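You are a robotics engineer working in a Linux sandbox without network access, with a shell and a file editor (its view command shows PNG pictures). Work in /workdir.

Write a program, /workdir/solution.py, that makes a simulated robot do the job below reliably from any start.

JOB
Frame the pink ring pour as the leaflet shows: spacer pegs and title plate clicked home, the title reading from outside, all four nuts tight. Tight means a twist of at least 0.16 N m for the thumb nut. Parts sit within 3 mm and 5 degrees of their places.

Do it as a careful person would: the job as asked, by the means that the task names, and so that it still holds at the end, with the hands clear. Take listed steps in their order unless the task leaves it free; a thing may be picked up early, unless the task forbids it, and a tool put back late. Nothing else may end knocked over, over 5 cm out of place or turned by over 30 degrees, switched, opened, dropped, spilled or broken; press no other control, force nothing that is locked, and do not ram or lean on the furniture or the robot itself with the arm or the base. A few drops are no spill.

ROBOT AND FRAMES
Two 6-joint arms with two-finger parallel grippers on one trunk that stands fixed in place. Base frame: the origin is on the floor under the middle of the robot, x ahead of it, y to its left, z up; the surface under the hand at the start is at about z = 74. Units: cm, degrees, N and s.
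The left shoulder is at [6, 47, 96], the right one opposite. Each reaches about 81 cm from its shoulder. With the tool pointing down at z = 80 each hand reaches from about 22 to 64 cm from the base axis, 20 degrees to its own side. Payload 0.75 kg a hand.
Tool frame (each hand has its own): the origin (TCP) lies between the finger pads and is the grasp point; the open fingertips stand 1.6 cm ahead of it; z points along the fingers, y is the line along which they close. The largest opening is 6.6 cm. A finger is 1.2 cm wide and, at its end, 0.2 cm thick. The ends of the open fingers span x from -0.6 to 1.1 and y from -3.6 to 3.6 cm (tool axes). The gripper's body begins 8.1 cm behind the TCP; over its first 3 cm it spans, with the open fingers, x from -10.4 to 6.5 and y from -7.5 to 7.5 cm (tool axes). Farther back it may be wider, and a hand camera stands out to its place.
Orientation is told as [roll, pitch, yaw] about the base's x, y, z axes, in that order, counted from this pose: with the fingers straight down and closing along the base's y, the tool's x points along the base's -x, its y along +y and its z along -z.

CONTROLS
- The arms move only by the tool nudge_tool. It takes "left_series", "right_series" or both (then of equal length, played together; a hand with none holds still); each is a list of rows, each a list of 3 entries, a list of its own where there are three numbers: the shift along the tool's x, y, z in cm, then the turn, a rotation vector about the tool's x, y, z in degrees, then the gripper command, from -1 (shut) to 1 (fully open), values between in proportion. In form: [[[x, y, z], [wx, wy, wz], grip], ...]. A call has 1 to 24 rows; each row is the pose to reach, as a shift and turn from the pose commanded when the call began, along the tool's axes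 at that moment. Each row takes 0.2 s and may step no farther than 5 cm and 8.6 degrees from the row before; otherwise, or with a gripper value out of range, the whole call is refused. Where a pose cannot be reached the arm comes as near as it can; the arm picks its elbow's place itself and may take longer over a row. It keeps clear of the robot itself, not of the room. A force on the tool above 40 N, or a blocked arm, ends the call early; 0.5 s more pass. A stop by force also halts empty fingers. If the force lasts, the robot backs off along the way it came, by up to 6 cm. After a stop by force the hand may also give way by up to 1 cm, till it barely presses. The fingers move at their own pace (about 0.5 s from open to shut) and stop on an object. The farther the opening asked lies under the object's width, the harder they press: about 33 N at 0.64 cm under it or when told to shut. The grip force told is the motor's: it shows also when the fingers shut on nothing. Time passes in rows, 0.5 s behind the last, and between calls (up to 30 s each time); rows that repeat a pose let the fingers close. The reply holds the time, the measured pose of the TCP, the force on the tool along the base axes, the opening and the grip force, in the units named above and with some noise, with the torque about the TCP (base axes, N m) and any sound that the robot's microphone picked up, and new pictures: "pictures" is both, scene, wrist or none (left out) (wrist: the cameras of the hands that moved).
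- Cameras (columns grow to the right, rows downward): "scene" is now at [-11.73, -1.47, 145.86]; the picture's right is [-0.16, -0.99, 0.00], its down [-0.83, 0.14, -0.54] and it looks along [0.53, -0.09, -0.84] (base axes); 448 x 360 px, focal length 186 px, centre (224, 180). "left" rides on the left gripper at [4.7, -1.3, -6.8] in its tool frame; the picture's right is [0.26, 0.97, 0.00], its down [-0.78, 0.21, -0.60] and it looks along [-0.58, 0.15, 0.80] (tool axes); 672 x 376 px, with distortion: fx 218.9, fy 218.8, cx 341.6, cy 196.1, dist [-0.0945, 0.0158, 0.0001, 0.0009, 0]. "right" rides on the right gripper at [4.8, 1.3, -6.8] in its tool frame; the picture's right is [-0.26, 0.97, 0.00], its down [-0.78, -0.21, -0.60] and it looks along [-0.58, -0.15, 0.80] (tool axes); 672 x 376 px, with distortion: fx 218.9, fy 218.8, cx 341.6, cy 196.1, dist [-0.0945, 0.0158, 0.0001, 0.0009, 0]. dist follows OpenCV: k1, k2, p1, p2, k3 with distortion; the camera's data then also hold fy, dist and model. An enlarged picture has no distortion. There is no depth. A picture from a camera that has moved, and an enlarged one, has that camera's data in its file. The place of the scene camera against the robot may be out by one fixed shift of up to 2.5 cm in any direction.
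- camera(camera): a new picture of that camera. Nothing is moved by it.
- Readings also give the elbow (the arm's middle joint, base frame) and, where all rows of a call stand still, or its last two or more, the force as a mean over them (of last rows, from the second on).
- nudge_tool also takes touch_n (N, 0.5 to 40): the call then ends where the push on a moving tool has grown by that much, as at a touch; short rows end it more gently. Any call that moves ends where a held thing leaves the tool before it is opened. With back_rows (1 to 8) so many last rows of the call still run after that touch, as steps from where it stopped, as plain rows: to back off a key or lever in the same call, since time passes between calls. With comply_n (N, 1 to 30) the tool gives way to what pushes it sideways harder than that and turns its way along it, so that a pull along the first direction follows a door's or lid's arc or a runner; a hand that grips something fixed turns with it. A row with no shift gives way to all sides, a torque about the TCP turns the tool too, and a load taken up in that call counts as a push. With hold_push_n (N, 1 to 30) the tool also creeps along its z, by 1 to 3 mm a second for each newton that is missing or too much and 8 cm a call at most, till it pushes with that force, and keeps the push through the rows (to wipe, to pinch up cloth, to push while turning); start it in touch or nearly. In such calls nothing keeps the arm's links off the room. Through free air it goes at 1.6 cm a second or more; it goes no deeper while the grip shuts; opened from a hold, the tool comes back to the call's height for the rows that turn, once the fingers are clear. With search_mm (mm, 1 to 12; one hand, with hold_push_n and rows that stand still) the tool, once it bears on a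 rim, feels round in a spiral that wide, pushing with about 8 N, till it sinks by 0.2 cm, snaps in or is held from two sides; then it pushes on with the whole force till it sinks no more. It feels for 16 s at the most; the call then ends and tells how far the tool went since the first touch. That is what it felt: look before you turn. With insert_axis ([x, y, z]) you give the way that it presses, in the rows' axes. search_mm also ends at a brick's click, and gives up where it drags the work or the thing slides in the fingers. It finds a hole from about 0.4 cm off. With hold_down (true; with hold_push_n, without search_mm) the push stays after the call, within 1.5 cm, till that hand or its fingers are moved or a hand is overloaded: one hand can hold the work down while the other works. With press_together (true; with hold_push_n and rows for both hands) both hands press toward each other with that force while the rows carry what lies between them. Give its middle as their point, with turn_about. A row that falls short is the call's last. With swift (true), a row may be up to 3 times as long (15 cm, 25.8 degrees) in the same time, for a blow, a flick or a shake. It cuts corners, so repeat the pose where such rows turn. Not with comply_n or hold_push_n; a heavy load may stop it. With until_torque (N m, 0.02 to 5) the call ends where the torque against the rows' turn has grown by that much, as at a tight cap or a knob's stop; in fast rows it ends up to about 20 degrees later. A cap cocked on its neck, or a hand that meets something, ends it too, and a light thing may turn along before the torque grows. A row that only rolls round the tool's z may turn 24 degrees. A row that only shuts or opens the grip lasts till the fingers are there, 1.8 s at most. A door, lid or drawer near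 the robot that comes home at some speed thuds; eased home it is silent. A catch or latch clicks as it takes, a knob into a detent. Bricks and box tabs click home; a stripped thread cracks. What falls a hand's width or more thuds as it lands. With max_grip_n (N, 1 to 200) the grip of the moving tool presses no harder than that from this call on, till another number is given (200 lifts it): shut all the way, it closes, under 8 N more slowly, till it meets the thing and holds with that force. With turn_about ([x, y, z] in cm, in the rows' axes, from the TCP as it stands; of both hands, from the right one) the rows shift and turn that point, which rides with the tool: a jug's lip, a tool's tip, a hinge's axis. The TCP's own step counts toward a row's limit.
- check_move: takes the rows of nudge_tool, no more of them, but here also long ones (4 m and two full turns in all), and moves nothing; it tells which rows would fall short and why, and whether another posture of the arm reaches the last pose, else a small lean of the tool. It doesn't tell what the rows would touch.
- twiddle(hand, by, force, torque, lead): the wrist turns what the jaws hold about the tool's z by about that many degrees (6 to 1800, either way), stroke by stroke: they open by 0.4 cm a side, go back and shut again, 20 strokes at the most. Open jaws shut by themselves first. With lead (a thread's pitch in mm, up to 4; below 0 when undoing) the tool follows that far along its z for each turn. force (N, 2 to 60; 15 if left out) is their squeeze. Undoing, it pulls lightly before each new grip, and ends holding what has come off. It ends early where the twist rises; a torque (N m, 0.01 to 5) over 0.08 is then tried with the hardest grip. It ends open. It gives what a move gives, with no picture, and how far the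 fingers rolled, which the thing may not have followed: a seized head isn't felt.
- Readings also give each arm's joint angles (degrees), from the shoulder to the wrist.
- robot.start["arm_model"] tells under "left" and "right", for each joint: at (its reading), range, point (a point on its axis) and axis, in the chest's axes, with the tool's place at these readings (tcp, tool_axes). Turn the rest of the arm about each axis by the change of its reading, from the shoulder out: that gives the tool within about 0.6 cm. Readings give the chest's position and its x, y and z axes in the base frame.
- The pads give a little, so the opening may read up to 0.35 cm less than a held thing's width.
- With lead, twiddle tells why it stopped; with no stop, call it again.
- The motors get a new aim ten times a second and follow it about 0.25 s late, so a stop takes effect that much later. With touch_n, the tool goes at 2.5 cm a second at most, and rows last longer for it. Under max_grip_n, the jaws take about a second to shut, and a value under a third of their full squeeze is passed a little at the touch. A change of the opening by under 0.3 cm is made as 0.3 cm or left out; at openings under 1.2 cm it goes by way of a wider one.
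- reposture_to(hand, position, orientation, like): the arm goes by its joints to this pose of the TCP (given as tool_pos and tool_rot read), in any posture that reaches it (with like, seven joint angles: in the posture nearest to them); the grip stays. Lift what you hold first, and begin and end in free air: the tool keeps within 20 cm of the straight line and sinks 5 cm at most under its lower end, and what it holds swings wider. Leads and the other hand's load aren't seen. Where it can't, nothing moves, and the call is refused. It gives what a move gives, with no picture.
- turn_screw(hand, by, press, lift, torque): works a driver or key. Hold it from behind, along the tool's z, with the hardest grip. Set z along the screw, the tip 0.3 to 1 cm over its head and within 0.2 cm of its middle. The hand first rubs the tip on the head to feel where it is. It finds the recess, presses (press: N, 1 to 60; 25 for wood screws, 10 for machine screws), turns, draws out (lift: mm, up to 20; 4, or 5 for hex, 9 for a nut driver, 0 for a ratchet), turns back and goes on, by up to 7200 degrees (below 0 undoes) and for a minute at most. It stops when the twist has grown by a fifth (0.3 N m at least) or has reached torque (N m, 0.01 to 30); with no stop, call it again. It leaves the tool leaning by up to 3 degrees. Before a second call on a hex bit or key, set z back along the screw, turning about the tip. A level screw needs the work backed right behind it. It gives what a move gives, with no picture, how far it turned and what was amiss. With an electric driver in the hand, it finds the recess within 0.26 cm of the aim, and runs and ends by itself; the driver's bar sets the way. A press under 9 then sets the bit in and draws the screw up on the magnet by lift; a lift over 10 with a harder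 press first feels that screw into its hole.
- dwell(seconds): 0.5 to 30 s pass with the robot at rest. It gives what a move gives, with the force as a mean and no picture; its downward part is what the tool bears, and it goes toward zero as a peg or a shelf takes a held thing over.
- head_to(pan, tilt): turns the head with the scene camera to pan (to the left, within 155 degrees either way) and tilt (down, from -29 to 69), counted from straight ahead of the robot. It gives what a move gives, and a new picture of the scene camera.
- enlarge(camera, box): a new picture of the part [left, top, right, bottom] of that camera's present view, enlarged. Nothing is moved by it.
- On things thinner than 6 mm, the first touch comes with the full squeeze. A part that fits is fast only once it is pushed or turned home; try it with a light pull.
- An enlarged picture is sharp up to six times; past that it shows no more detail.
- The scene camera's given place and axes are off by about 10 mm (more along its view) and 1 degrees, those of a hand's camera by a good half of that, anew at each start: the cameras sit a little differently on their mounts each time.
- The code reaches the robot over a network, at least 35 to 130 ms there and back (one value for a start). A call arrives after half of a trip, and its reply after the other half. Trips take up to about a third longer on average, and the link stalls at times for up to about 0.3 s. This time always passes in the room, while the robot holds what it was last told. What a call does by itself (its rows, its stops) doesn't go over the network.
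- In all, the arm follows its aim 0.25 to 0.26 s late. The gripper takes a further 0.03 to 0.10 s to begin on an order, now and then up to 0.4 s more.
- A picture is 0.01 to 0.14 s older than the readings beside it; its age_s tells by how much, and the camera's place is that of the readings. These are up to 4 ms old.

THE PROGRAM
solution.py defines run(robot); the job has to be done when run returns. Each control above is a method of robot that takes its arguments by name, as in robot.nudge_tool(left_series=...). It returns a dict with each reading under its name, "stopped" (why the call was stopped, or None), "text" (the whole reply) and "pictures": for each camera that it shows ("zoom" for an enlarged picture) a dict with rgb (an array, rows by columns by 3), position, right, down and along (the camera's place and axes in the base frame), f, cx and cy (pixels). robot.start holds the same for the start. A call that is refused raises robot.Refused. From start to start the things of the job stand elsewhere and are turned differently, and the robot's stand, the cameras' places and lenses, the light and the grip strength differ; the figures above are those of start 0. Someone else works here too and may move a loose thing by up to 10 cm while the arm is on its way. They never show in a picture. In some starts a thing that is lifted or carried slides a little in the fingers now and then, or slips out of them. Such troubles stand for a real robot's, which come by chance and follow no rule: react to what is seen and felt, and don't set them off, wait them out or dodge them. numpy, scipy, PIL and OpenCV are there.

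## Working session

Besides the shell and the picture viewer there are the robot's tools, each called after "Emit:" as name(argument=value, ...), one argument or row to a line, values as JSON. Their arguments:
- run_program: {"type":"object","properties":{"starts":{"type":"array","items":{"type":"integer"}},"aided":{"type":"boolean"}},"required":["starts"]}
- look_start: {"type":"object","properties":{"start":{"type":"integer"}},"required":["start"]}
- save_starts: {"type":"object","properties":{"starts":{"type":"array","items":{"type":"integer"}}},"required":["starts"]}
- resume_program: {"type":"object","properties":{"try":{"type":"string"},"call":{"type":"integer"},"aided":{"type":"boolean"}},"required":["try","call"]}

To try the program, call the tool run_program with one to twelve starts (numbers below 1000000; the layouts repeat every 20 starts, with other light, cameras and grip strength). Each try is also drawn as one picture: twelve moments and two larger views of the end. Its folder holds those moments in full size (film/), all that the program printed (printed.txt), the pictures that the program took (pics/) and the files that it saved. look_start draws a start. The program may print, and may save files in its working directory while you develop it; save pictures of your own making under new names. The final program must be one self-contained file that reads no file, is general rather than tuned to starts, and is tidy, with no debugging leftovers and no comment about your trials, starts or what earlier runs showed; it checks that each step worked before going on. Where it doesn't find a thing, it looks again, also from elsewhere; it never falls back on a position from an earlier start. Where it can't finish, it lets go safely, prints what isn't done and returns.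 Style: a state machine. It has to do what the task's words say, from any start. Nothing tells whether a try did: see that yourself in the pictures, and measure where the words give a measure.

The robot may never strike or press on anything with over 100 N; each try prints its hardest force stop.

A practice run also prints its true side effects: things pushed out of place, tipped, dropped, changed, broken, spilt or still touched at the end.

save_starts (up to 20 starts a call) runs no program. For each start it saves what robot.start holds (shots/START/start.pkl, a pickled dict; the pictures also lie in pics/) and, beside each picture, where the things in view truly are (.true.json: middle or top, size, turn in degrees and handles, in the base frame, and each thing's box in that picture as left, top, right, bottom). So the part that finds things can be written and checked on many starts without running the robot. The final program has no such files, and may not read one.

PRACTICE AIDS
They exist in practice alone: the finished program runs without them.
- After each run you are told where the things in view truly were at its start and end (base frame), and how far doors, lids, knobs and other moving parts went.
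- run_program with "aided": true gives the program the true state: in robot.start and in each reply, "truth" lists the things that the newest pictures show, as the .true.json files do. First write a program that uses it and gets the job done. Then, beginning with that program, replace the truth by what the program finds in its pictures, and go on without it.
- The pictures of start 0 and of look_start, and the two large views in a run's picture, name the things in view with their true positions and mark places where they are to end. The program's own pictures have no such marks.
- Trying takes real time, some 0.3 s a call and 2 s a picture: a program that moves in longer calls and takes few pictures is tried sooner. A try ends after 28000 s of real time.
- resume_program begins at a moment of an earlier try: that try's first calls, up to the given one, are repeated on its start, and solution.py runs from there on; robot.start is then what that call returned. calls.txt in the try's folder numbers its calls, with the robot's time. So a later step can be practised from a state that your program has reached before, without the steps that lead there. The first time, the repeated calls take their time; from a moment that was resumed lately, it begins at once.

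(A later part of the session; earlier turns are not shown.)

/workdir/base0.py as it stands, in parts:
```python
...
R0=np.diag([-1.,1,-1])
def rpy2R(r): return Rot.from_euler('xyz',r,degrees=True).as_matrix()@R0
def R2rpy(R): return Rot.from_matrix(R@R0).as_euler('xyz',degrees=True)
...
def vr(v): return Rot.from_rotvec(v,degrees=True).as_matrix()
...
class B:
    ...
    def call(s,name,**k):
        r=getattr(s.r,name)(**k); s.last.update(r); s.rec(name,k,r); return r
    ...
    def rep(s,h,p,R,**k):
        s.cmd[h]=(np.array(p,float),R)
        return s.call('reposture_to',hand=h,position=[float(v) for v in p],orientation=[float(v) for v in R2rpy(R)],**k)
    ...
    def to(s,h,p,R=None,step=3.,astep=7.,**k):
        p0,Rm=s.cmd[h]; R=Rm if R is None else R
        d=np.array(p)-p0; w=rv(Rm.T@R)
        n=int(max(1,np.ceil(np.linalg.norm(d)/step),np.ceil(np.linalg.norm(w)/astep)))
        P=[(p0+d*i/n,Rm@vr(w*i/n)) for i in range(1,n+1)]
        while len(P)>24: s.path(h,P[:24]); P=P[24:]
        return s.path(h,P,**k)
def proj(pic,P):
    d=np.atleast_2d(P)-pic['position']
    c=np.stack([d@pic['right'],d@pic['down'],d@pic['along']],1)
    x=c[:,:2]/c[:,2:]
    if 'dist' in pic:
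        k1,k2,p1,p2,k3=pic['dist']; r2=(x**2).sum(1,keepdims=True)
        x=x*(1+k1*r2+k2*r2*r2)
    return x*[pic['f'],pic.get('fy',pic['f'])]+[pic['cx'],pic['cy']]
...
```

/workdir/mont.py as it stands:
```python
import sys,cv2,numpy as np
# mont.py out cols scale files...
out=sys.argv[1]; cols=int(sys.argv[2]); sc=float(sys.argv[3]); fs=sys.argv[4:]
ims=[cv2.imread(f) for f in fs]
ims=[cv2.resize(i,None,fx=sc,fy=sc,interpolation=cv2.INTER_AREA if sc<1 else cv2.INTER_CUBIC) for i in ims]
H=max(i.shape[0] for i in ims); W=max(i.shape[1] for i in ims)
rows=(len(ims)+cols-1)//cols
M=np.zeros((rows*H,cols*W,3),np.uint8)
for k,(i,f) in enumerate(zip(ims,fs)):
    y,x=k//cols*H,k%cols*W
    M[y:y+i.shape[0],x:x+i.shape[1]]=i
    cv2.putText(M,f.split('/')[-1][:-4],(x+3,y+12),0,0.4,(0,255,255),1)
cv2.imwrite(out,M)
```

```bash
cd /workdir; d=$(ls -d runs/*|tail -1); ls $d; cat > an1.py <<'E'
from base0 import *
import sys
L=pickle.load(open(sys.argv[1]+'/log.pkl','rb'))
print('wall',L[-1]['wall']-L[0]['wall'],L[-1]['time_s'],len(L))
for e in L[2:]:
    p,R=e['cmd']['right']
    print(e['tag'],p-[44,-20,86],np.array(e['right_tool_pos'])-p,e['right_tool_rot'],e['right_contact_force'],np.round(np.array(e['right_joint angles'])-L[2]['right_joint angles'],1)[[0,1,3,4,5,6]])
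E
python3 an1.py $d
```

```text
calls.txt
film
film.png
log.pkl
pics
printed.txt
solution.py
wall 118.90798044204712 125.7 96
 [0. 0. 0.] [-0.6  -0.46 -0.74] [-1.0, 1.4, 0.4] [-5.3, -3.0, -0.2] [0. 0. 0. 0. 0. 0.]
step0 [0.15 0.   0.  ] [-0.61 -0.38 -0.79] [-0.9, 1.3, 0.4] [-5.3, -3.1, -0.3] [ 0.   0.3 -0.3  0.  -0.1  0. ]
step0 [0.3 0.  0. ] [-0.64 -0.28 -0.85] [-0.9, 1.2, 0.4] [-5.7, -5.3, 0.8] [ 0.   0.5 -0.7  0.   0.   0. ]
step0 [0.45 0.   0.  ] [-0.64 -0.18 -0.85] [-0.9, 1.2, 0.4] [-5.0, -4.3, -0.6] [ 0.   0.8 -1.1  0.   0.2  0. ]
step0 [0.6 0.  0. ] [-0.68 -0.2  -0.91] [-0.9, 1.2, 0.3] [-6.0, -2.7, 0.9] [-0.1  1.1 -1.4  0.   0.2  0. ]
step0 [0.75 0.   0.  ] [-0.8  -0.2  -0.87] [-0.9, 1.2, 0.3] [-6.8, -3.8, 1.0] [-0.2  1.1 -1.5  0.   0.3  0. ]
step0 [0.9 0.  0. ] [-0.7  -0.22 -0.78] [-0.9, 1.2, 0.1] [-6.6, -3.8, 0.1] [-0.4  1.3 -2.   0.   0.6  0. ]
step0 [1.05 0.   0.  ] [-0.67 -0.14 -0.85] [-0.8, 1.1, 0.1] [-5.2, -3.6, 0.2] [-0.4  1.6 -2.5  0.   0.6  0. ]
step0 [1.2 0.  0. ] [-0.67 -0.18 -0.91] [-0.8, 1.1, 0.1] [-5.5, -3.4, 0.1] [-0.5  1.9 -2.9  0.   0.7 -0.2]
step0 [1.05 0.   0.  ] [-0.49 -0.17 -0.91] [-0.8, 1.1, 0.1] [-2.3, -1.9, 1.2] [-0.5  1.9 -2.9  0.   0.7 -0.2]
step0 [0.9 0.  0. ] [-0.26 -0.1  -0.89] [-0.7, 0.9, 0.1] [2.2, 2.5, 0.5] [-0.5  1.9 -2.9  0.   0.5 -0.2]
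step0 [0.75 0.   0.  ] [-0.23 -0.17 -1.05] [-0.8, 1.1, 0.1] [3.0, 2.9, 0.3] [-0.5  1.9 -2.6  0.   0.3 -0.2]
step0 [0.6 0.  0. ] [-0.17 -0.23 -1.16] [-0.8, 1.2, 0.1] [4.6, 2.4, -0.1] [-0.5  1.9 -2.4  0.   0.3 -0.2]
step0 [0.45 0.   0.  ] [-0.2  -0.37 -1.37] [-1.0, 1.5, 0.1] [5.9, 2.8, -1.2] [-0.5  1.9 -1.9  0.   0.1 -0.2]
step0 [0.3 0.  0. ] [-0.12 -0.39 -1.4 ] [-1.1, 1.5, 0.1] [6.6, 4.0, -1.2] [-0.5  1.9 -1.8  0.   0.1 -0.2]
step0 [0.15 0.   0.  ] [-0.13 -0.48 -1.6 ] [-1.2, 1.7, 0.1] [7.0, 4.2, -2.0] [-0.5  1.9 -1.3  0.  -0.1 -0.2]
step0 [0. 0. 0.] [-0.13 -0.54 -1.5 ] [-1.2, 1.6, 0.1] [6.2, 5.1, -1.2] [-0.4  1.5 -0.9  0.  -0.3 -0.1]
step0 [-0.15  0.    0.  ] [-0.12 -0.47 -1.5 ] [-1.2, 1.6, 0.1] [6.1, 4.2, -2.0] [-0.3  1.3 -0.6  0.  -0.4  0. ]
step0 [-0.3  0.   0. ] [-0.11 -0.44 -1.51] [-1.2, 1.6, 0.1] [6.6, 4.2, -1.0] [-0.2  1.2 -0.3  0.  -0.5  0.2]
step0 [-0.45  0.    0.  ] [-0.16 -0.5  -1.51] [-1.2, 1.6, 0.1] [5.7, 3.7, -2.6] [-0.1  0.9  0.2  0.  -0.8  0.3]
step0 [-0.6  0.   0. ] [-0.18 -0.44 -1.55] [-1.2, 1.6, 0.1] [6.4, 3.6, -1.4] [ 0.1  0.7  0.6  0.  -0.9  0.4]
step0 [0. 0. 0.] [-0.76 -0.42 -1.45] [-1.2, 1.7, 0.1] [-2.9, -1.6, -1.0] [ 0.1  0.7  0.4  0.  -0.6  0.4]
step1 [0.   0.15 0.  ] [-0.7  -0.53 -1.32] [-1.2, 1.6, 0.1] [-3.5, -3.1, -1.3] [ 0.1  0.7  0.1  0.  -0.5  0.4]
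step1 [0.  0.3 0. ] [-0.57 -0.59 -1.18] [-1.1, 1.5, 0.1] [-4.1, -2.4, -0.1] [ 0.1  0.7 -0.2  0.  -0.3  0.4]
step1 [0.   0.45 0.  ] [-0.49 -0.67 -1.03] [-1.0, 1.4, 0.1] [-3.4, -3.3, -0.1] [ 0.1  0.7 -0.5  0.  -0.1  0.4]
step1 [0.  0.6 0. ] [-0.37 -0.72 -0.88] [-0.9, 1.3, 0.1] [-5.1, -3.6, -0.6] [ 0.1  0.7 -0.8  0.   0.1  0.5]
step1 [0.   0.75 0.  ] [-0.37 -0.64 -0.84] [-0.9, 1.2, 0.1] [-5.4, -4.1, -0.5] [ 0.4  0.8 -1.2  0.   0.2  0.7]
step1 [0.  0.9 0. ] [-0.48 -0.61 -0.86] [-0.9, 1.2, 0.2] [-5.1, -4.1, 0.5] [ 0.6  0.9 -1.2  0.   0.2  0.9]
step1 [0.   1.05 0.  ] [-0.38 -0.6  -0.87] [-0.9, 1.2, 0.1] [-5.2, -5.4, 0.9] [ 0.7  1.2 -1.7  0.   0.3  1. ]
step1 [0.  1.2 0. ] [-0.42 -0.65 -0.88] [-0.9, 1.2, 0.2] [-6.0, -4.2, -0.1] [ 0.8  1.3 -1.8  0.   0.4  1.1]
step1 [0.   1.05 0.  ] [-0.43 -0.46 -0.9 ] [-0.9, 1.2, 0.2] [-1.5, -1.3, -0.2] [ 0.9  1.3 -1.9  0.   0.4  1.1]
step1 [0.  0.9 0. ] [-0.42 -0.3  -0.9 ] [-0.9, 1.2, 0.2] [-1.5, -2.5, 0.2] [ 0.9  1.3 -1.9  0.   0.4  1.1]
step1 [0.   0.75 0.  ] [-0.37 -0.16 -0.89] [-0.8, 1.1, 0.2] [0.7, 0.9, 0.6] [ 0.9  1.3 -1.9  0.   0.3  1.1]
step1 [0.  0.6 0. ] [-0.38 -0.03 -0.94] [-0.8, 1.1, 0.2] [3.0, 2.6, 0.9] [ 0.9  1.3 -1.8  0.   0.1  1.1]
step1 [0.   0.45 0.  ] [-0.41  0.   -1.08] [-0.9, 1.2, 0.1] [3.5, 4.2, 0.5] [ 0.7  1.3 -1.6  0.   0.1  1.1]
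step1 [0.  0.3 0. ] [-0.41 -0.01 -1.13] [-0.9, 1.3, 0.1] [4.1, 3.4, -1.3] [ 0.6  1.3 -1.4  0.   0.   0.9]
step1 [0.   0.15 0.  ] [-0.34  0.06 -1.12] [-1.0, 1.3, 0.1] [4.5, 3.4, -0.8] [ 0.4  1.3 -1.4  0.   0.   0.8]
step1 [0. 0. 0.] [-0.39  0.09 -1.24] [-1.0, 1.4, 0.1] [4.3, 3.0, -0.2] [ 0.4  1.3 -1.1  0.  -0.2  0.7]
step1 [ 0.   -0.15  0.  ] [-0.42  0.09 -1.35] [-1.1, 1.5, 0.0] [5.6, 3.7, -1.9] [ 0.2  1.3 -0.9  0.  -0.2  0.6]
step1 [ 0.  -0.3  0. ] [-0.51  0.01 -1.43] [-1.2, 1.6, 0.0] [6.2, 4.4, -1.8] [ 0.1  1.1 -0.3  0.  -0.4  0.5]
step1 [ 0.   -0.45  0.  ] [-0.53 -0.01 -1.47] [-1.2, 1.7, 0.0] [5.0, 5.2, -2.2] [-0.1  1.   0.   0.  -0.6  0.3]
step1 [ 0.  -0.6  0. ] [-0.51 -0.05 -1.47] [-1.2, 1.7, 0.0] [6.1, 5.1, -2.4] [-0.3  0.8  0.3  0.  -0.7  0.1]
step1 [0. 0. 0.] [-0.56 -0.69 -1.47] [-1.3, 1.8, 0.0] [-2.4, -1.5, -1.8] [-0.3  0.8  0.3  0.  -0.5  0.1]
step2 [0.   0.   0.15] [-0.6  -0.71 -1.6 ] [-1.4, 2.0, 0.0] [-1.8, -1.5, -3.4] [-0.3  0.8  0.2  0.  -0.3  0.1]
step2 [0.  0.  0.3] [-0.61 -0.7  -1.69] [-1.4, 2.0, 0.0] [-2.4, -2.0, -3.3] [-0.3  0.8  0.1  0.  -0.1  0.1]
step2 [0.   0.   0.45] [-0.52 -0.64 -1.63] [-1.4, 2.0, 0.0] [-1.5, -1.7, -2.3] [-0.3  0.8 -0.3  0.   0.3  0.1]
step2 [0.  0.  0.6] [-0.56 -0.67 -1.75] [-1.5, 2.1, 0.0] [-1.3, -1.3, -3.5] [-0.3  0.8 -0.3  0.   0.5  0.1]
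step2 [0.   0.   0.75] [-0.49 -0.62 -1.72] [-1.4, 2.1, 0.0] [-0.2, -0.2, -1.9] [-0.3  0.7 -0.7  0.   0.8  0.1]
step2 [0.  0.  0.9] [-0.53 -0.65 -1.84] [-1.5, 2.2, 0.0] [0.6, -0.4, -3.2] [-0.3  0.7 -0.7  0.   1.   0.1]
step2 [0.   0.   1.05] [-0.52 -0.64 -1.9 ] [-1.5, 2.2, 0.0] [0.4, 0.2, -2.6] [-0.3  0.6 -0.7  0.   1.1  0.1]
step2 [0.  0.  1.2] [-0.57 -0.62 -1.98] [-1.6, 2.3, 0.0] [-0.5, -0.9, -3.5] [-0.3  0.6 -0.8  0.   1.4  0.1]
step2 [0.   0.   1.05] [-0.54 -0.6  -1.81] [-1.6, 2.2, 0.0] [0.9, -0.6, -2.3] [-0.2  0.6 -0.9  0.   1.3  0.1]
step2 [0.  0.  0.9] [-0.48 -0.56 -1.66] [-1.4, 2.1, 0.0] [1.4, 1.5, -1.8] [-0.2  0.6 -0.9  0.   1.2  0.1]
step2 [0.   0.   0.75] [-0.41 -0.52 -1.47] [-1.3, 1.9, 0.0] [0.4, -0.2, -1.3] [-0.2  0.6 -0.9  0.   0.9  0.1]
step2 [0.  0.  0.6] [-0.29 -0.44 -1.33] [-1.1, 1.6, 0.1] [2.2, 1.2, -0.7] [-0.2  0.6 -0.9  0.   0.6  0.1]
step2 [0.   0.   0.45] [-0.28 -0.43 -1.18] [-1.1, 1.5, 0.1] [0.5, 0.2, -0.2] [-0.2  0.6 -0.9  0.   0.5  0.1]
step2 [0.  0.  0.3] [-0.22 -0.34 -1.03] [-0.9, 1.2, 0.1] [2.2, 1.2, -0.4] [-0.2  0.6 -0.9  0.   0.2  0.1]
step2 [0.   0.   0.15] [-0.18 -0.31 -0.88] [-0.8, 1.1, 0.1] [2.7, 0.9, 0.1] [-0.2  0.6 -0.9  0.   0.1  0.1]
step2 [0. 0. 0.] [-0.13 -0.29 -0.82] [-0.6, 0.9, 0.1] [2.9, 1.6, 0.8] [-0.2  0.6 -0.7  0.  -0.4  0.1]
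step2 [ 0.    0.   -0.15] [-0.11 -0.28 -0.68] [-0.6, 0.9, 0.1] [2.7, 1.8, 1.0] [-0.2  0.6 -0.7  0.  -0.5  0.1]
step2 [ 0.   0.  -0.3] [-0.05 -0.22 -0.56] [-0.4, 0.6, 0.1] [1.8, 1.2, 2.2] [-0.2  0.6 -0.7  0.  -0.8  0.1]
step2 [ 0.    0.   -0.45] [-0.05 -0.21 -0.48] [-0.4, 0.6, 0.1] [1.8, 0.7, 2.7] [-0.2  0.6 -0.5  0.  -1.   0.2]
step2 [ 0.   0.  -0.6] [-0.05 -0.21 -0.37] [-0.4, 0.5, 0.1] [2.2, 1.0, 2.1] [-0.2  0.6 -0.5  0.  -1.1  0.2]
step2 [0. 0. 0.] [-0.26 -0.36 -0.97] [-0.7, 1.1, 0.1] [1.2, 0.4, -0.5] [-0.2  0.6 -0.4  0.  -0.5  0.2]
app [0. 0. 0.] [-0.02 -0.17 -0.29] [-0.4, 0.5, 0.1] [1.6, 0.5, 2.8] [-0.2  0.1 -1.   0.  -0.1  0.2]
app [0. 0. 0.] [-0.02 -0.16 -0.29] [-0.4, 0.5, 0.1] [1.6, 0.4, 1.4] [-0.2  0.1 -1.   0.  -0.1  0.2]
app [0. 0. 0.] [-0.07 -0.18 -0.24] [-0.3, 0.5, 0.1] [0.7, 0.2, 2.2] [-0.2 -0.1 -0.9  0.  -0.1  0.2]
app [ 0.26  0.19 -0.3 ] [-0.01 -0.16 -0.34] [-0.4, 0.5, 0.1] [1.4, 0.4, 2.5] [-0.1  1.  -1.8  0.  -0.1  0.2]
app [ 0.21 -0.28  0.14] [-0.13  0.04 -0.36] [-0.4, 0.5, 0.0] [0.0, 0.6, 1.8] [-0.3  0.1 -1.2  0.   0.1  0.1]
app [-0.19  0.22  0.02] [ 0.   -0.27 -0.34] [-0.3, 0.5, 0.1] [1.7, 0.8, 2.5] [ 0.1  0.  -0.8  0.  -0.2  0.4]
app [-0.12 -0.05 -0.28] [-0.09 -0.02 -0.28] [-0.3, 0.5, 0.1] [1.0, 0.6, 2.5] [ 0.1  0.1 -0.5  0.  -0.7  0.4]
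app [-0.23  0.1   0.09] [-0.01 -0.18 -0.35] [-0.3, 0.5, 0.1] [1.2, 0.2, 1.9] [ 0.1 -0.3 -0.5  0.  -0.3  0.4]
app [ 0.07 -0.07  0.3 ] [-0.25  0.03 -0.38] [-0.3, 0.5, 0.1] [0.2, 1.1, 2.3] [ 0.1 -0.2 -0.9  0.   0.1  0.4]
app [0.29 0.11 0.09] [-0.17  0.07 -0.37] [-0.4, 0.5, 0.1] [1.7, 1.6, 2.3] [ 0.1  0.6 -2.   0.   0.3  0.4]
app2 [0. 0. 0.] [-0.54 -0.55 -0.83] [-0.8, 1.2, 0.0] [-5.2, -4.1, 0.8] [-0.2 -0.1  0.4  0.  -0.5  0.2]
app2 [0. 0. 0.] [-0.51 -0.62 -0.85] [-0.8, 1.2, 0.0] [-5.4, -4.3, -0.5] [-0.3 -0.1  0.5  0.  -0.7  0.1]
app2 [0. 0. 0.] [-0.45 -0.58 -0.75] [-0.8, 1.2, 0.0] [-5.0, -2.8, 0.1] [-0.3 -0.1  0.3  0.  -0.4  0.1]
app2 [-0.09  0.04 -0.11] [-0.43 -0.61 -0.9 ] [-0.8, 1.2, 0.1] [-5.3, -4.2, 0.7] [-0.2  0.1  0.5  0.  -0.8  0.1]
app2 [ 0.06 -0.1  -0.07] [-0.46 -0.53 -0.88] [-0.8, 1.2, 0.1] [-4.9, -4.1, 0.6] [-0.4  0.1  0.3  0.  -0.7  0. ]
app2 [ 0.23 -0.16  0.07] [-0.47 -0.57 -0.74] [-0.8, 1.2, 0.1] [-5.0, -4.4, 1.1] [-0.6  0.  -0.1  0.  -0.1 -0.3]
app2 [-0.25  0.2   0.17] [-0.42 -0.56 -0.77] [-0.8, 1.2, 0.1] [-6.3, -4.2, -0.1] [ 0.1 -0.3  0.3  0.  -0.2  0.5]
app2 [-0.16  0.23 -0.26] [-0.43 -0.61 -0.85] [-0.8, 1.2, 0.0] [-6.0, -5.6, 0.0] [ 0.   0.2  0.5  0.  -1.   0.4]
app2 [-0.1  -0.21 -0.03] [-0.47 -0.43 -0.82] [-0.8, 1.1, 0.0] [-5.0, -4.5, -0.1] [-0.3 -0.2  0.7  0.  -0.8  0.1]
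app2 [ 0.18 -0.16 -0.27] [-0.52 -0.58 -0.87] [-0.8, 1.2, 0.1] [-4.9, -3.9, 0.1] [-0.5  0.3  0.4  0.  -0.9 -0.2]
dith [0. 0. 0.] [-0.35 -0.39 -1.07] [-1.0, 1.3, 0.0] [-0.6, -0.2, 0.2] [-0.1  0.7 -0.4  0.  -0.3  0.4]
dith [0. 0. 0.] [-0.66 -0.28 -1.36] [-1.1, 1.7, 0.1] [-1.8, -0.6, -0.7] [ 0.1  0.8  0.   0.1 -0.5  0.4]
dith [0. 0. 0.] [-0.47 -0.38 -1.3 ] [-1.1, 1.4, -0.1] [0.9, -0.1, -1.6] [ 0.   0.8 -0.2 -0.1 -0.5  0.6]
dith [-0.24  0.08  0.26] [-0.63 -0.37 -1.32] [-1.2, 1.6, 0.0] [-0.8, -0.6, -2.0] [ 0.3  0.3  0.2  0.  -0.2  0.8]
dith [-0.04  0.27 -0.  ] [-0.54 -0.38 -1.29] [-1.1, 1.5, -0.1] [0.8, 1.5, -1.3] [ 0.3  1.  -0.5  0.  -0.2  0.8]
dith [-0.04  0.07  0.3 ] [-0.51 -0.23 -1.36] [-1.1, 1.5, 0.1] [1.5, 1.8, -0.9] [ 0.2  0.7 -0.5  0.  -0.1  0.6]
dith [ 0.27 -0.02  0.15] [-0.47 -0.3  -1.15] [-0.9, 1.5, -0.1] [-1.7, -0.5, -1.0] [-0.2  0.9 -1.   0.2  0.1  0.2]
dith [-0.    0.02  0.17] [-0.42 -0.29 -1.01] [-1.0, 1.2, 0.0] [-1.1, -0.9, 0.6] [ 0.1  0.5 -0.5  0.  -0.1  0.5]
dith [-0.05  0.14  0.13] [-0.44 -0.36 -1.18] [-1.0, 1.6, 0.0] [0.3, -0.5, -1.2] [ 0.1  0.8 -0.6  0.1  0.1  0.5]
dith [ 0.26 -0.23  0.14] [-0.49 -0.27 -1.07] [-0.9, 1.4, 0.0] [-1.2, -0.7, -0.4] [-0.4  0.6 -0.6  0.1  0.   0. ]
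```

```bash
cd /workdir; cat > kin0.py <<'E'
SIDE={'left':-1,'right':1}
def Ry(a): c,s=np.cos(np.radians(a)),np.sin(np.radians(a)); return np.array([[c,0,s],[0,1,0],[-s,0,c]])
def Rz(a): c,s=np.cos(np.radians(a)),np.sin(np.radians(a)); return np.array([[c,-s,0],[s,c,0],[0,0,1]])
def Rx(a): c,s=np.cos(np.radians(a)),np.sin(np.radians(a)); return np.array([[1,0,0],[0,c,-s],[0,s,c]])
def shoulder(h): return np.array([6,-47.*SIDE[h],96])
def fk(h,q):
    s=SIDE[h]; A=Rz(s*q[0]); e=shoulder(h)+A@Ry(q[1])@[6,0,30]
    F=A@Ry(q[1]+q[2]); w=e+30*F[:,2]
    R=F@Rz(s*q[3])@Ry(q[4])@Rz(s*q[5])
    return w+20*R[:,2],R
def ik(h,p,R,flip=False):
    s=SIDE[h]; w=np.array(p)-20*R[:,2]-shoulder(h)
    a=np.degrees(np.arctan2(w[1],w[0])); r=np.hypot(w[0],w[1]); d=np.linalg.norm(w); U=np.hypot(6,30)
    c=(d*d-U*U-900)/(60*U)
    if abs(c)>1: return None
    e=np.arccos(c); off=np.degrees(np.arctan2(6,30))
    q2=np.degrees(np.arctan2(r,w[2])-np.arctan2(30*np.sin(e),U+30*np.cos(e)))-off; q4=np.degrees(e)+off
    M=(Rz(a)@Ry(q2+q4)).T@R; f=-1 if flip else 1
    q6=f*np.degrees(np.arccos(np.clip(M[2,2],-1,1)))
    q5=np.degrees(np.arctan2(f*M[1,2],f*M[0,2])); q7=np.degrees(np.arctan2(f*M[2,1],-f*M[2,0]))
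    return np.array([s*a,q2,q4,s*q5,q6,s*q7])
def aim(az,tilt,spin):
    "tool leaning by tilt towards azimuth az; spin = yaw"
    ax=np.array([np.sin(np.radians(az)),-np.cos(np.radians(az)),0])
    return vr(ax*tilt)@Rz(spin)@R0
E
cat base0.py kin0.py > lib0.py; python3 - <<'E'
from lib0 import *
L=pickle.load(open('runs/009_start0/log.pkl','rb'))
L+=[pickle.load(open(f'shots/{s}/start.pkl','rb')) for s in range(3)]
for e in L[::15]+L[-3:]:
  for h in('left','right'):
    q=np.array(e[h+'_joint angles'])[[0,1,3,4,5,6]]
    p,R=fk(h,q); print(p-e[h+'_tool_pos'],R2rpy(R)-e[h+'_tool_rot'],ik(h,e[h+'_tool_pos'],rpy2R(e[h+'_tool_rot']))-q)
print(aim(0,30,0))
E
cat lib0.py > solution.py; cat >> solution.py <<'E'
def main(b):
    T={t['name']:t for t in b.r.start['truth']}
    c=np.array(T['frame back']['centre']); c[2]=75.4
    rng=np.random.default_rng(int(abs(c[1])*10))
    for h in('left','right'): b.rep(h,[25,-45*SIDE[h],102],R0)
    pic=b.call('head_to',pan=float(np.degrees(np.arctan2(c[1],c[0]+5))),tilt=50)['pictures']['scene']
    for dy in(30,0,-30):
        u,v=proj(pic,c+[-2,dy,0])[0]
        b.call('enlarge',camera='scene',box=[int(u-50),int(v-40),int(u+50),int(v+40)])
    for h in('left','right'):
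        n=0
        while n<12:
            az0=np.degrees(np.arctan2(*(c-shoulder(h))[[1,0]]))
            R=aim(az0+rng.uniform(-40,40),rng.choice([0,0,15,30]),az0*.5+rng.uniform(-70,70))
            look=R@[-.4,0,.92]
            p=c+[rng.uniform(-6,6),rng.uniform(-6,6),0]-look/-look[2]*rng.uniform(9,20)
            q=ik(h,p,R)
            if q is None or q[2]<30 or q[4]>118 or q[4]<25 or abs(q[5])>160: continue
            n+=1
            b.to(h,p+[0,0,2],R,step=4,astep=8); b.to(h,p,R,pictures='wrist')
        b.to(h,[25,-45*SIDE[h],102],R0,step=4,astep=8)
E
```

```text
[ 0.03 -0.06 -0.01] [-0.11 -0.02 -0.09] [ 0.01 -0.09  0.15 -0.04  0.05  0.1 ]
[-0.01  0.05 -0.04] [0.02 0.11 0.08] [-0.04 -0.09  0.04 -0.07 -0.04  0.05]
[ 0.06 -0.05  0.04] [-0.02 -0.04 -0.09] [-0.04 -0.1   0.18  0.   -0.04  0.06]
[ 0.01  0.06 -0.05] [-0.02 -0.02  0.09] [-0.07 -0.11  0.09  0.04  0.02  0.  ]
[ 0.07 -0.01  0.01] [-0.02 -0.04  0.01] [ 0.04 -0.09  0.11  0.    0.02  0.03]
[ 0.03  0.   -0.07] [0.02 0.02 0.09] [ 0.03 -0.1   0.04 -0.02  0.07  0.13]
[ 0.04  0.04 -0.  ] [-0.02  0.06  0.01] [ 0.15 -0.06  0.05 -0.04 -0.04  0.15]
[ 0.03  0.02 -0.03] [ 0.02 -0.03  0.08] [ 0.   -0.07  0.05  0.    0.05  0.08]
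[ 0.04  0.02 -0.02] [0.08 0.06 0.01] [ 0.05 -0.12  0.07  0.05 -0.04  0.03]
[ 0.02  0.02 -0.09] [-0.09  0.08  0.09] [-0.02 -0.19  0.13  0.03 -0.06  0.07]
[ 0.03 -0.    0.  ] [ 0.04  0.07 -0.09] [ 0.02 -0.11  0.11  0.   -0.08  0.12]
[ 0.05  0.04 -0.03] [ 0.05 -0.01  0.1 ] [ 0.   -0.11  0.13 -0.04  0.02  0.12]
[ 0.03  0.03 -0.03] [0.04 0.07 0.01] [ 0.08 -0.1   0.04  0.   -0.02  0.08]
[ 0.01  0.01 -0.04] [-0.07  0.12  0.08] [ 0.01 -0.15  0.18 -0.02 -0.17  0.1 ]
[ 0.03 -0.06 -0.01] [-0.11 -0.02 -0.09] [ 0.01 -0.09  0.15 -0.04  0.05  0.1 ]
[-0.01  0.05 -0.04] [0.02 0.11 0.08] [-0.04 -0.09  0.04 -0.07 -0.04  0.05]
[ 0.06 -0.06 -0.02] [0.03 0.05 0.01] [-0.02 -0.19  0.18 -0.   -0.04 -0.03]
[ 0.02  0.04 -0.04] [-0.03  0.09 -0.01] [ 0.01 -0.16  0.18 -0.05 -0.09  0.  ]
[-0.01 -0.06 -0.06] [ 0.05 -0.01 -0.09] [-0.06 -0.13  0.09  0.04  0.01  0.04]
[ 0.01  0.01 -0.04] [ 0.01  0.09 -0.02] [ 0.04 -0.08  0.02 -0.06 -0.    0.03]
[[-0.87  0.    0.5 ]
 [ 0.    1.    0.  ]
 [-0.5   0.   -0.87]]
```

Emit:
run_program(
  starts=[2,4,8,12,18,1],
  aided=true,
)

```text
start 2: the program ran to its end; ended at 84 s after 56 calls; force stops 0; side effects: none; picture: runs/010_start2/film.png
truly, at the start (base frame, cm): frame back middle [46.8, -6.0, 77.0], turned -90.0 degrees; pink ring pour middle [49.7, 17.5, 77.9], turned -90.0 degrees; drilled rail middle [48.8, -33.2, 76.0], turned -180.0 degrees; plain rail middle [48.8, -22.0, 76.0], turned -180.0 degrees; plain rail middle [48.8, -27.6, 76.0], turned -180.0 degrees; plain rail middle [48.8, -38.8, 76.0], turned -180.0 degrees; spacer peg middle [30.8, 6.7, 75.9], turned -129.0 degrees; spacer peg middle [42.0, 32.3, 75.3], turned 30.0 degrees; spacer peg middle [30.8, 16.7, 75.9], turned 145.0 degrees; spacer peg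 middle [34.4, 21.7, 75.8], turned -53.0 degrees; thumb nut middle [30.0, -20.0, 75.2], turned 71.0 degrees; thumb nut middle [46.1, -45.3, 74.6], turned -128.0 degrees; thumb nut middle [31.7, -13.2, 75.2], turned -54.0 degrees; thumb nut middle [31.0, -45.3, 74.6], turned 6.0 degrees; title plate middle [30.6, -1.7, 75.1], turned -98.0 degrees; framing work board middle [45.0, -6.0, 75.5], turned -90.0 degrees
truly, at the end (base frame, cm): frame back middle [46.8, -6.0, 77.0], turned -90.0 degrees; pink ring pour middle [49.7, 17.5, 77.9], turned -90.0 degrees; drilled rail middle [48.8, -33.2, 76.0], turned -180.0 degrees; plain rail middle [48.8, -22.0, 76.0], turned -180.0 degrees; plain rail middle [48.8, -27.6, 76.0], turned -180.0 degrees; plain rail middle [48.8, -38.8, 76.0], turned -180.0 degrees; spacer peg middle [30.8, 6.7, 75.9], turned -129.0 degrees; spacer peg middle [30.8, 16.7, 75.9], turned 145.0 degrees; spacer peg middle [34.4, 21.7, 75.8], turned -53.0 degrees; thumb nut middle [30.0, -20.0, 75.2], turned 71.0 degrees; thumb nut middle [46.1, -45.3, 74.6], turned -128.0 degrees; thumb nut middle [31.7, -13.2, 75.2], turned -54.0 degrees; thumb nut middle [31.0, -45.3, 74.6], turned 6.0 degrees; title plate middle [30.6, -1.7, 75.1], turned -98.0 degrees

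start 4: the program ran to its end; ended at 89 s after 56 calls; force stops 0; side effects: none; picture: runs/010_start4/film.png
truly, at the start (base frame, cm): frame back middle [51.1, -10.6, 77.0], turned -90.0 degrees; pink ring pour middle [53.9, 12.9, 77.9], turned -90.0 degrees; drilled rail middle [53.3, -37.8, 76.0], turned -180.0 degrees; plain rail middle [53.2, -26.6, 76.0], turned -180.0 degrees; plain rail middle [53.2, -32.2, 76.0], turned -180.0 degrees; plain rail middle [53.3, -43.4, 76.0], turned -180.0 degrees; spacer peg middle [50.6, 25.4, 75.9], turned -123.0 degrees; spacer peg middle [42.0, 24.7, 75.9], turned -61.0 degrees; spacer peg middle [36.5, 9.0, 75.9], turned -152.0 degrees; spacer peg middle [35.5, 3.9, 75.9], turned 158.0 degrees; thumb nut middle [34.0, -42.5, 75.2], turned 43.0 degrees; thumb nut middle [35.7, -22.5, 75.2], turned -53.0 degrees; thumb nut middle [51.3, -47.8, 75.2], turned 89.0 degrees; thumb nut middle [46.0, -50.3, 74.6], turned 79.0 degrees; title plate middle [35.1, -8.4, 75.7], turned -31.0 degrees; framing work board middle [49.3, -10.6, 75.5], turned -90.0 degrees
truly, at the end (base frame, cm): frame back middle [51.1, -10.6, 77.0], turned -90.0 degrees; pink ring pour middle [53.9, 12.9, 77.9], turned -90.0 degrees; drilled rail middle [53.3, -37.8, 76.0], turned -180.0 degrees; plain rail middle [53.2, -26.6, 76.0], turned -180.0 degrees; plain rail middle [53.2, -32.2, 76.0], turned -180.0 degrees; plain rail middle [53.3, -43.4, 76.0], turned -180.0 degrees; spacer peg middle [50.6, 25.4, 75.9], turned -123.0 degrees; spacer peg middle [42.0, 24.7, 75.9], turned -61.0 degrees; spacer peg middle [36.5, 9.0, 75.9], turned -152.0 degrees; spacer peg middle [35.5, 3.9, 75.9], turned 158.0 degrees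; thumb nut middle [34.0, -42.5, 75.2], turned 43.0 degrees; thumb nut middle [35.7, -22.5, 75.2], turned -53.0 degrees; thumb nut middle [51.3, -47.8, 75.2], turned 89.0 degrees; thumb nut middle [46.0, -50.3, 74.6], turned 79.0 degrees; title plate middle [35.1, -8.4, 75.7], turned -31.0 degrees

start 8: the program ran to its end; ended at 78 s after 56 calls; force stops 0; side effects: none; picture: runs/010_start8/film.png
truly, at the start (base frame, cm): frame back middle [46.8, 4.0, 77.0], turned -90.0 degrees; pink ring pour middle [49.7, 27.5, 77.9], turned -90.0 degrees; drilled rail middle [48.8, -23.2, 76.0], turned -180.0 degrees; plain rail middle [48.8, -12.0, 76.0], turned -180.0 degrees; plain rail middle [48.8, -17.6, 76.0], turned -180.0 degrees; plain rail middle [48.8, -28.8, 76.0], turned -180.0 degrees; spacer peg middle [38.8, 40.3, 75.9], turned 105.0 degrees; spacer peg middle [29.3, 35.3, 75.9], turned -41.0 degrees; spacer peg middle [33.0, 42.8, 75.3], turned 115.0 degrees; spacer peg middle [32.2, 28.5, 75.9], turned -66.0 degrees; thumb nut middle [31.4, -6.6, 75.2], turned -82.0 degrees; thumb nut middle [40.1, -35.0, 74.9], turned 0.0 degrees; thumb nut middle [30.7, -34.9, 74.9], turned 126.0 degrees; thumb nut middle [29.5, -26.8, 75.2], turned 148.0 degrees; title plate middle [31.3, 11.2, 75.1], turned 88.0 degrees; framing work board middle [45.0, 4.0, 75.5], turned -90.0 degrees
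truly, at the end (base frame, cm): frame back middle [46.8, 4.0, 77.0], turned -90.0 degrees; pink ring pour middle [49.7, 27.5, 77.9], turned -90.0 degrees; drilled rail middle [48.8, -23.2, 76.0], turned -180.0 degrees; plain rail middle [48.8, -12.0, 76.0], turned -180.0 degrees; plain rail middle [48.8, -17.6, 76.0], turned -180.0 degrees; plain rail middle [48.8, -28.8, 76.0], turned -180.0 degrees; thumb nut middle [31.4, -6.6, 75.2], turned -82.0 degrees; thumb nut middle [40.1, -35.0, 74.9], turned 0.0 degrees; thumb nut middle [30.7, -34.9, 74.9], turned 126.0 degrees; thumb nut middle [29.5, -26.8, 75.2], turned 148.0 degrees; title plate middle [31.3, 11.2, 75.1], turned 88.0 degrees

start 12: the program ran to its end; ended at 81 s after 56 calls; force stops 0; side effects: none; picture: runs/010_start12/film.png
truly, at the start (base frame, cm): frame back middle [46.0, 3.0, 77.0], turned -91.0 degrees; pink ring pour middle [49.3, 26.4, 77.9], turned -91.0 degrees; drilled rail middle [47.7, -24.3, 76.0], turned 179.0 degrees; plain rail middle [47.8, -13.1, 76.0], turned 179.0 degrees; plain rail middle [47.7, -18.7, 76.0], turned 179.0 degrees; plain rail middle [47.6, -29.9, 76.0], turned 179.0 degrees; spacer peg middle [38.3, 38.2, 75.9], turned 156.0 degrees; spacer peg middle [32.2, 36.1, 75.9], turned 124.0 degrees; spacer peg middle [30.2, 18.7, 75.9], turned -155.0 degrees; spacer peg middle [29.8, 26.0, 75.9], turned 171.0 degrees; thumb nut middle [28.2, -18.6, 75.2], turned 13.0 degrees; thumb nut middle [33.3, -35.4, 75.0], turned 138.0 degrees; thumb nut middle [28.2, -26.6, 75.2], turned -135.0 degrees; thumb nut middle [32.0, -17.9, 75.2], turned 179.0 degrees; title plate middle [27.8, 3.7, 75.1], turned 91.0 degrees; framing work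 board middle [44.2, 3.0, 75.5], turned -91.0 degrees
truly, at the end (base frame, cm): frame back middle [46.0, 3.0, 77.0], turned -91.0 degrees; pink ring pour middle [49.3, 26.4, 77.9], turned -91.0 degrees; drilled rail middle [47.7, -24.3, 76.0], turned 179.0 degrees; plain rail middle [47.8, -13.1, 76.0], turned 179.0 degrees; plain rail middle [47.7, -18.7, 76.0], turned 179.0 degrees; plain rail middle [47.6, -29.9, 76.0], turned 179.0 degrees; spacer peg middle [38.3, 38.2, 75.9], turned 156.0 degrees; spacer peg middle [32.2, 36.1, 75.9], turned 124.0 degrees; spacer peg middle [30.2, 18.7, 75.9], turned -155.0 degrees; thumb nut middle [28.2, -18.6, 75.2], turned 13.0 degrees; thumb nut middle [33.3, -35.4, 75.0], turned 138.0 degrees; thumb nut middle [28.2, -26.6, 75.2], turned -135.0 degrees; thumb nut middle [32.0, -17.9, 75.2], turned 179.0 degrees; title plate middle [27.8, 3.7, 75.1], turned 91.0 degrees

start 18: the program ran to its end; ended at 79 s after 56 calls; force stops 0; side effects: none; picture: runs/010_start18/film.png
truly, at the start (base frame, cm): frame back middle [51.8, 9.0, 77.0], turned -90.0 degrees; pink ring pour middle [54.8, 32.5, 77.9], turned -90.0 degrees; drilled rail middle [53.8, -18.2, 76.0], turned -180.0 degrees; plain rail middle [53.8, -7.0, 76.0], turned -180.0 degrees; plain rail middle [53.8, -12.6, 76.0], turned -180.0 degrees; plain rail middle [53.8, -23.8, 76.0], turned -180.0 degrees; spacer peg middle [38.7, 42.3, 75.9], turned -145.0 degrees; spacer peg middle [37.4, 30.9, 75.9], turned -13.0 degrees; spacer peg middle [38.7, 48.1, 75.2], turned -156.0 degrees; spacer peg middle [45.5, 43.1, 75.9], turned -81.0 degrees; thumb nut middle [38.5, -8.8, 75.2], turned -169.0 degrees; thumb nut middle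 [37.2, 3.2, 75.2], turned -4.0 degrees; thumb nut middle [41.9, -27.7, 75.2], turned 46.0 degrees; title plate middle [35.1, 11.4, 75.1], turned -118.0 degrees; framing work board middle [50.0, 9.0, 75.5], turned -90.0 degrees
truly, at the end (base frame, cm): frame back middle [51.8, 9.0, 77.0], turned -90.0 degrees; pink ring pour middle [54.8, 32.5, 77.9], turned -90.0 degrees; drilled rail middle [53.8, -18.2, 76.0], turned -180.0 degrees; plain rail middle [53.8, -7.0, 76.0], turned -180.0 degrees; plain rail middle [53.8, -12.6, 76.0], turned -180.0 degrees; plain rail middle [53.8, -23.8, 76.0], turned -180.0 degrees; spacer peg middle [37.4, 30.9, 75.9], turned -13.0 degrees; thumb nut middle [38.5, -8.8, 75.2], turned -169.0 degrees; thumb nut middle [37.2, 3.2, 75.2], turned -4.0 degrees; thumb nut middle [49.7, -30.4, 74.6], turned 45.0 degrees; thumb nut middle [41.9, -27.7, 75.2], turned 46.0 degrees; title plate middle [35.1, 11.4, 75.1], turned -118.0 degrees

start 1: the program ran to its end; ended at 78 s after 56 calls; force stops 0; side effects: none; picture: runs/010_start1/film.png
truly, at the start (base frame, cm): frame back middle [45.8, 10.3, 77.0], turned -90.0 degrees; pink ring pour middle [48.5, 33.8, 77.9], turned -90.0 degrees; drilled rail middle [47.9, -16.9, 76.0], turned -180.0 degrees; plain rail middle [47.8, -5.7, 76.0], turned -180.0 degrees; plain rail middle [47.9, -11.3, 76.0], turned -180.0 degrees; plain rail middle [48.0, -22.5, 76.0], turned -180.0 degrees; spacer peg middle [33.1, 27.2, 75.8], turned 41.0 degrees; spacer peg middle [35.6, 47.5, 75.9], turned -104.0 degrees; spacer peg middle [28.7, 47.5, 75.9], turned -8.0 degrees; spacer peg middle [28.8, 18.5, 75.9], turned 110.0 degrees; thumb nut middle [28.0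, -3.6, 75.2], turned -128.0 degrees; thumb nut middle [36.1, -30.2, 74.6], turned 81.0 degrees; thumb nut middle [32.2, -13.7, 75.2], turned -67.0 degrees; thumb nut middle [30.8, -21.5, 75.2], turned -91.0 degrees; title plate middle [30.4, 2.9, 75.1], turned -15.0 degrees; framing work board middle [44.0, 10.2, 75.5], turned -90.0 degrees
truly, at the end (base frame, cm): frame back middle [45.8, 10.3, 77.0], turned -90.0 degrees; pink ring pour middle [48.5, 33.8, 77.9], turned -90.0 degrees; drilled rail middle [47.9, -16.9, 76.0], turned -180.0 degrees; plain rail middle [47.8, -5.7, 76.0], turned -180.0 degrees; plain rail middle [47.9, -11.3, 76.0], turned -180.0 degrees; plain rail middle [48.0, -22.5, 76.0], turned -180.0 degrees; spacer peg middle [33.1, 27.2, 75.8], turned 41.0 degrees; spacer peg middle [35.6, 47.5, 75.9], turned -104.0 degrees; spacer peg middle [28.7, 47.5, 75.9], turned -8.0 degrees; spacer peg middle [28.8, 18.5, 75.9], turned 110.0 degrees; thumb nut middle [28.0, -3.6, 75.2], turned -128.0 degrees; thumb nut middle [36.1, -30.2, 74.6], turned 81.0 degrees; thumb nut middle [32.2, -13.7, 75.2], turned -67.0 degrees; thumb nut middle [30.8, -21.5, 75.2], turned -91.0 degrees; title plate middle [30.4, 2.9, 75.1], turned -15.0 degrees
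```

```bash
cd /workdir; for d in $(ls -d runs/*|tail -6); do python3 -c "
import pickle,time
L=pickle.load(open('$d/log.pkl','rb')); print('$d',time.ctime(L[0]['wall']),L[-1]['wall']-L[0]['wall'],L[-1]['time_s'],len(L))"; done
```

```text
runs/010_start1 Sat Dec 26 08:56:10 2026 98.24495244026184 78.4 57
runs/010_start12 Sat Dec 26 08:55:36 2026 96.9525740146637 80.5 57
runs/010_start18 Sat Dec 26 08:55:37 2026 97.01999378204346 78.5 57
runs/010_start2 Sat Dec 26 08:56:11 2026 100.59086012840271 83.8 57
runs/010_start4 Sat Dec 26 08:55:37 2026 105.99594497680664 89.2 57
runs/010_start8 Sat Dec 26 08:55:37 2026 94.64158868789673 77.6 57
```

```bash
cd /workdir; python3 mont.py v/a.png 3 1 runs/010_start{2,4,18,12}/pics/*_zoom.png
```

```text
(no output)
```

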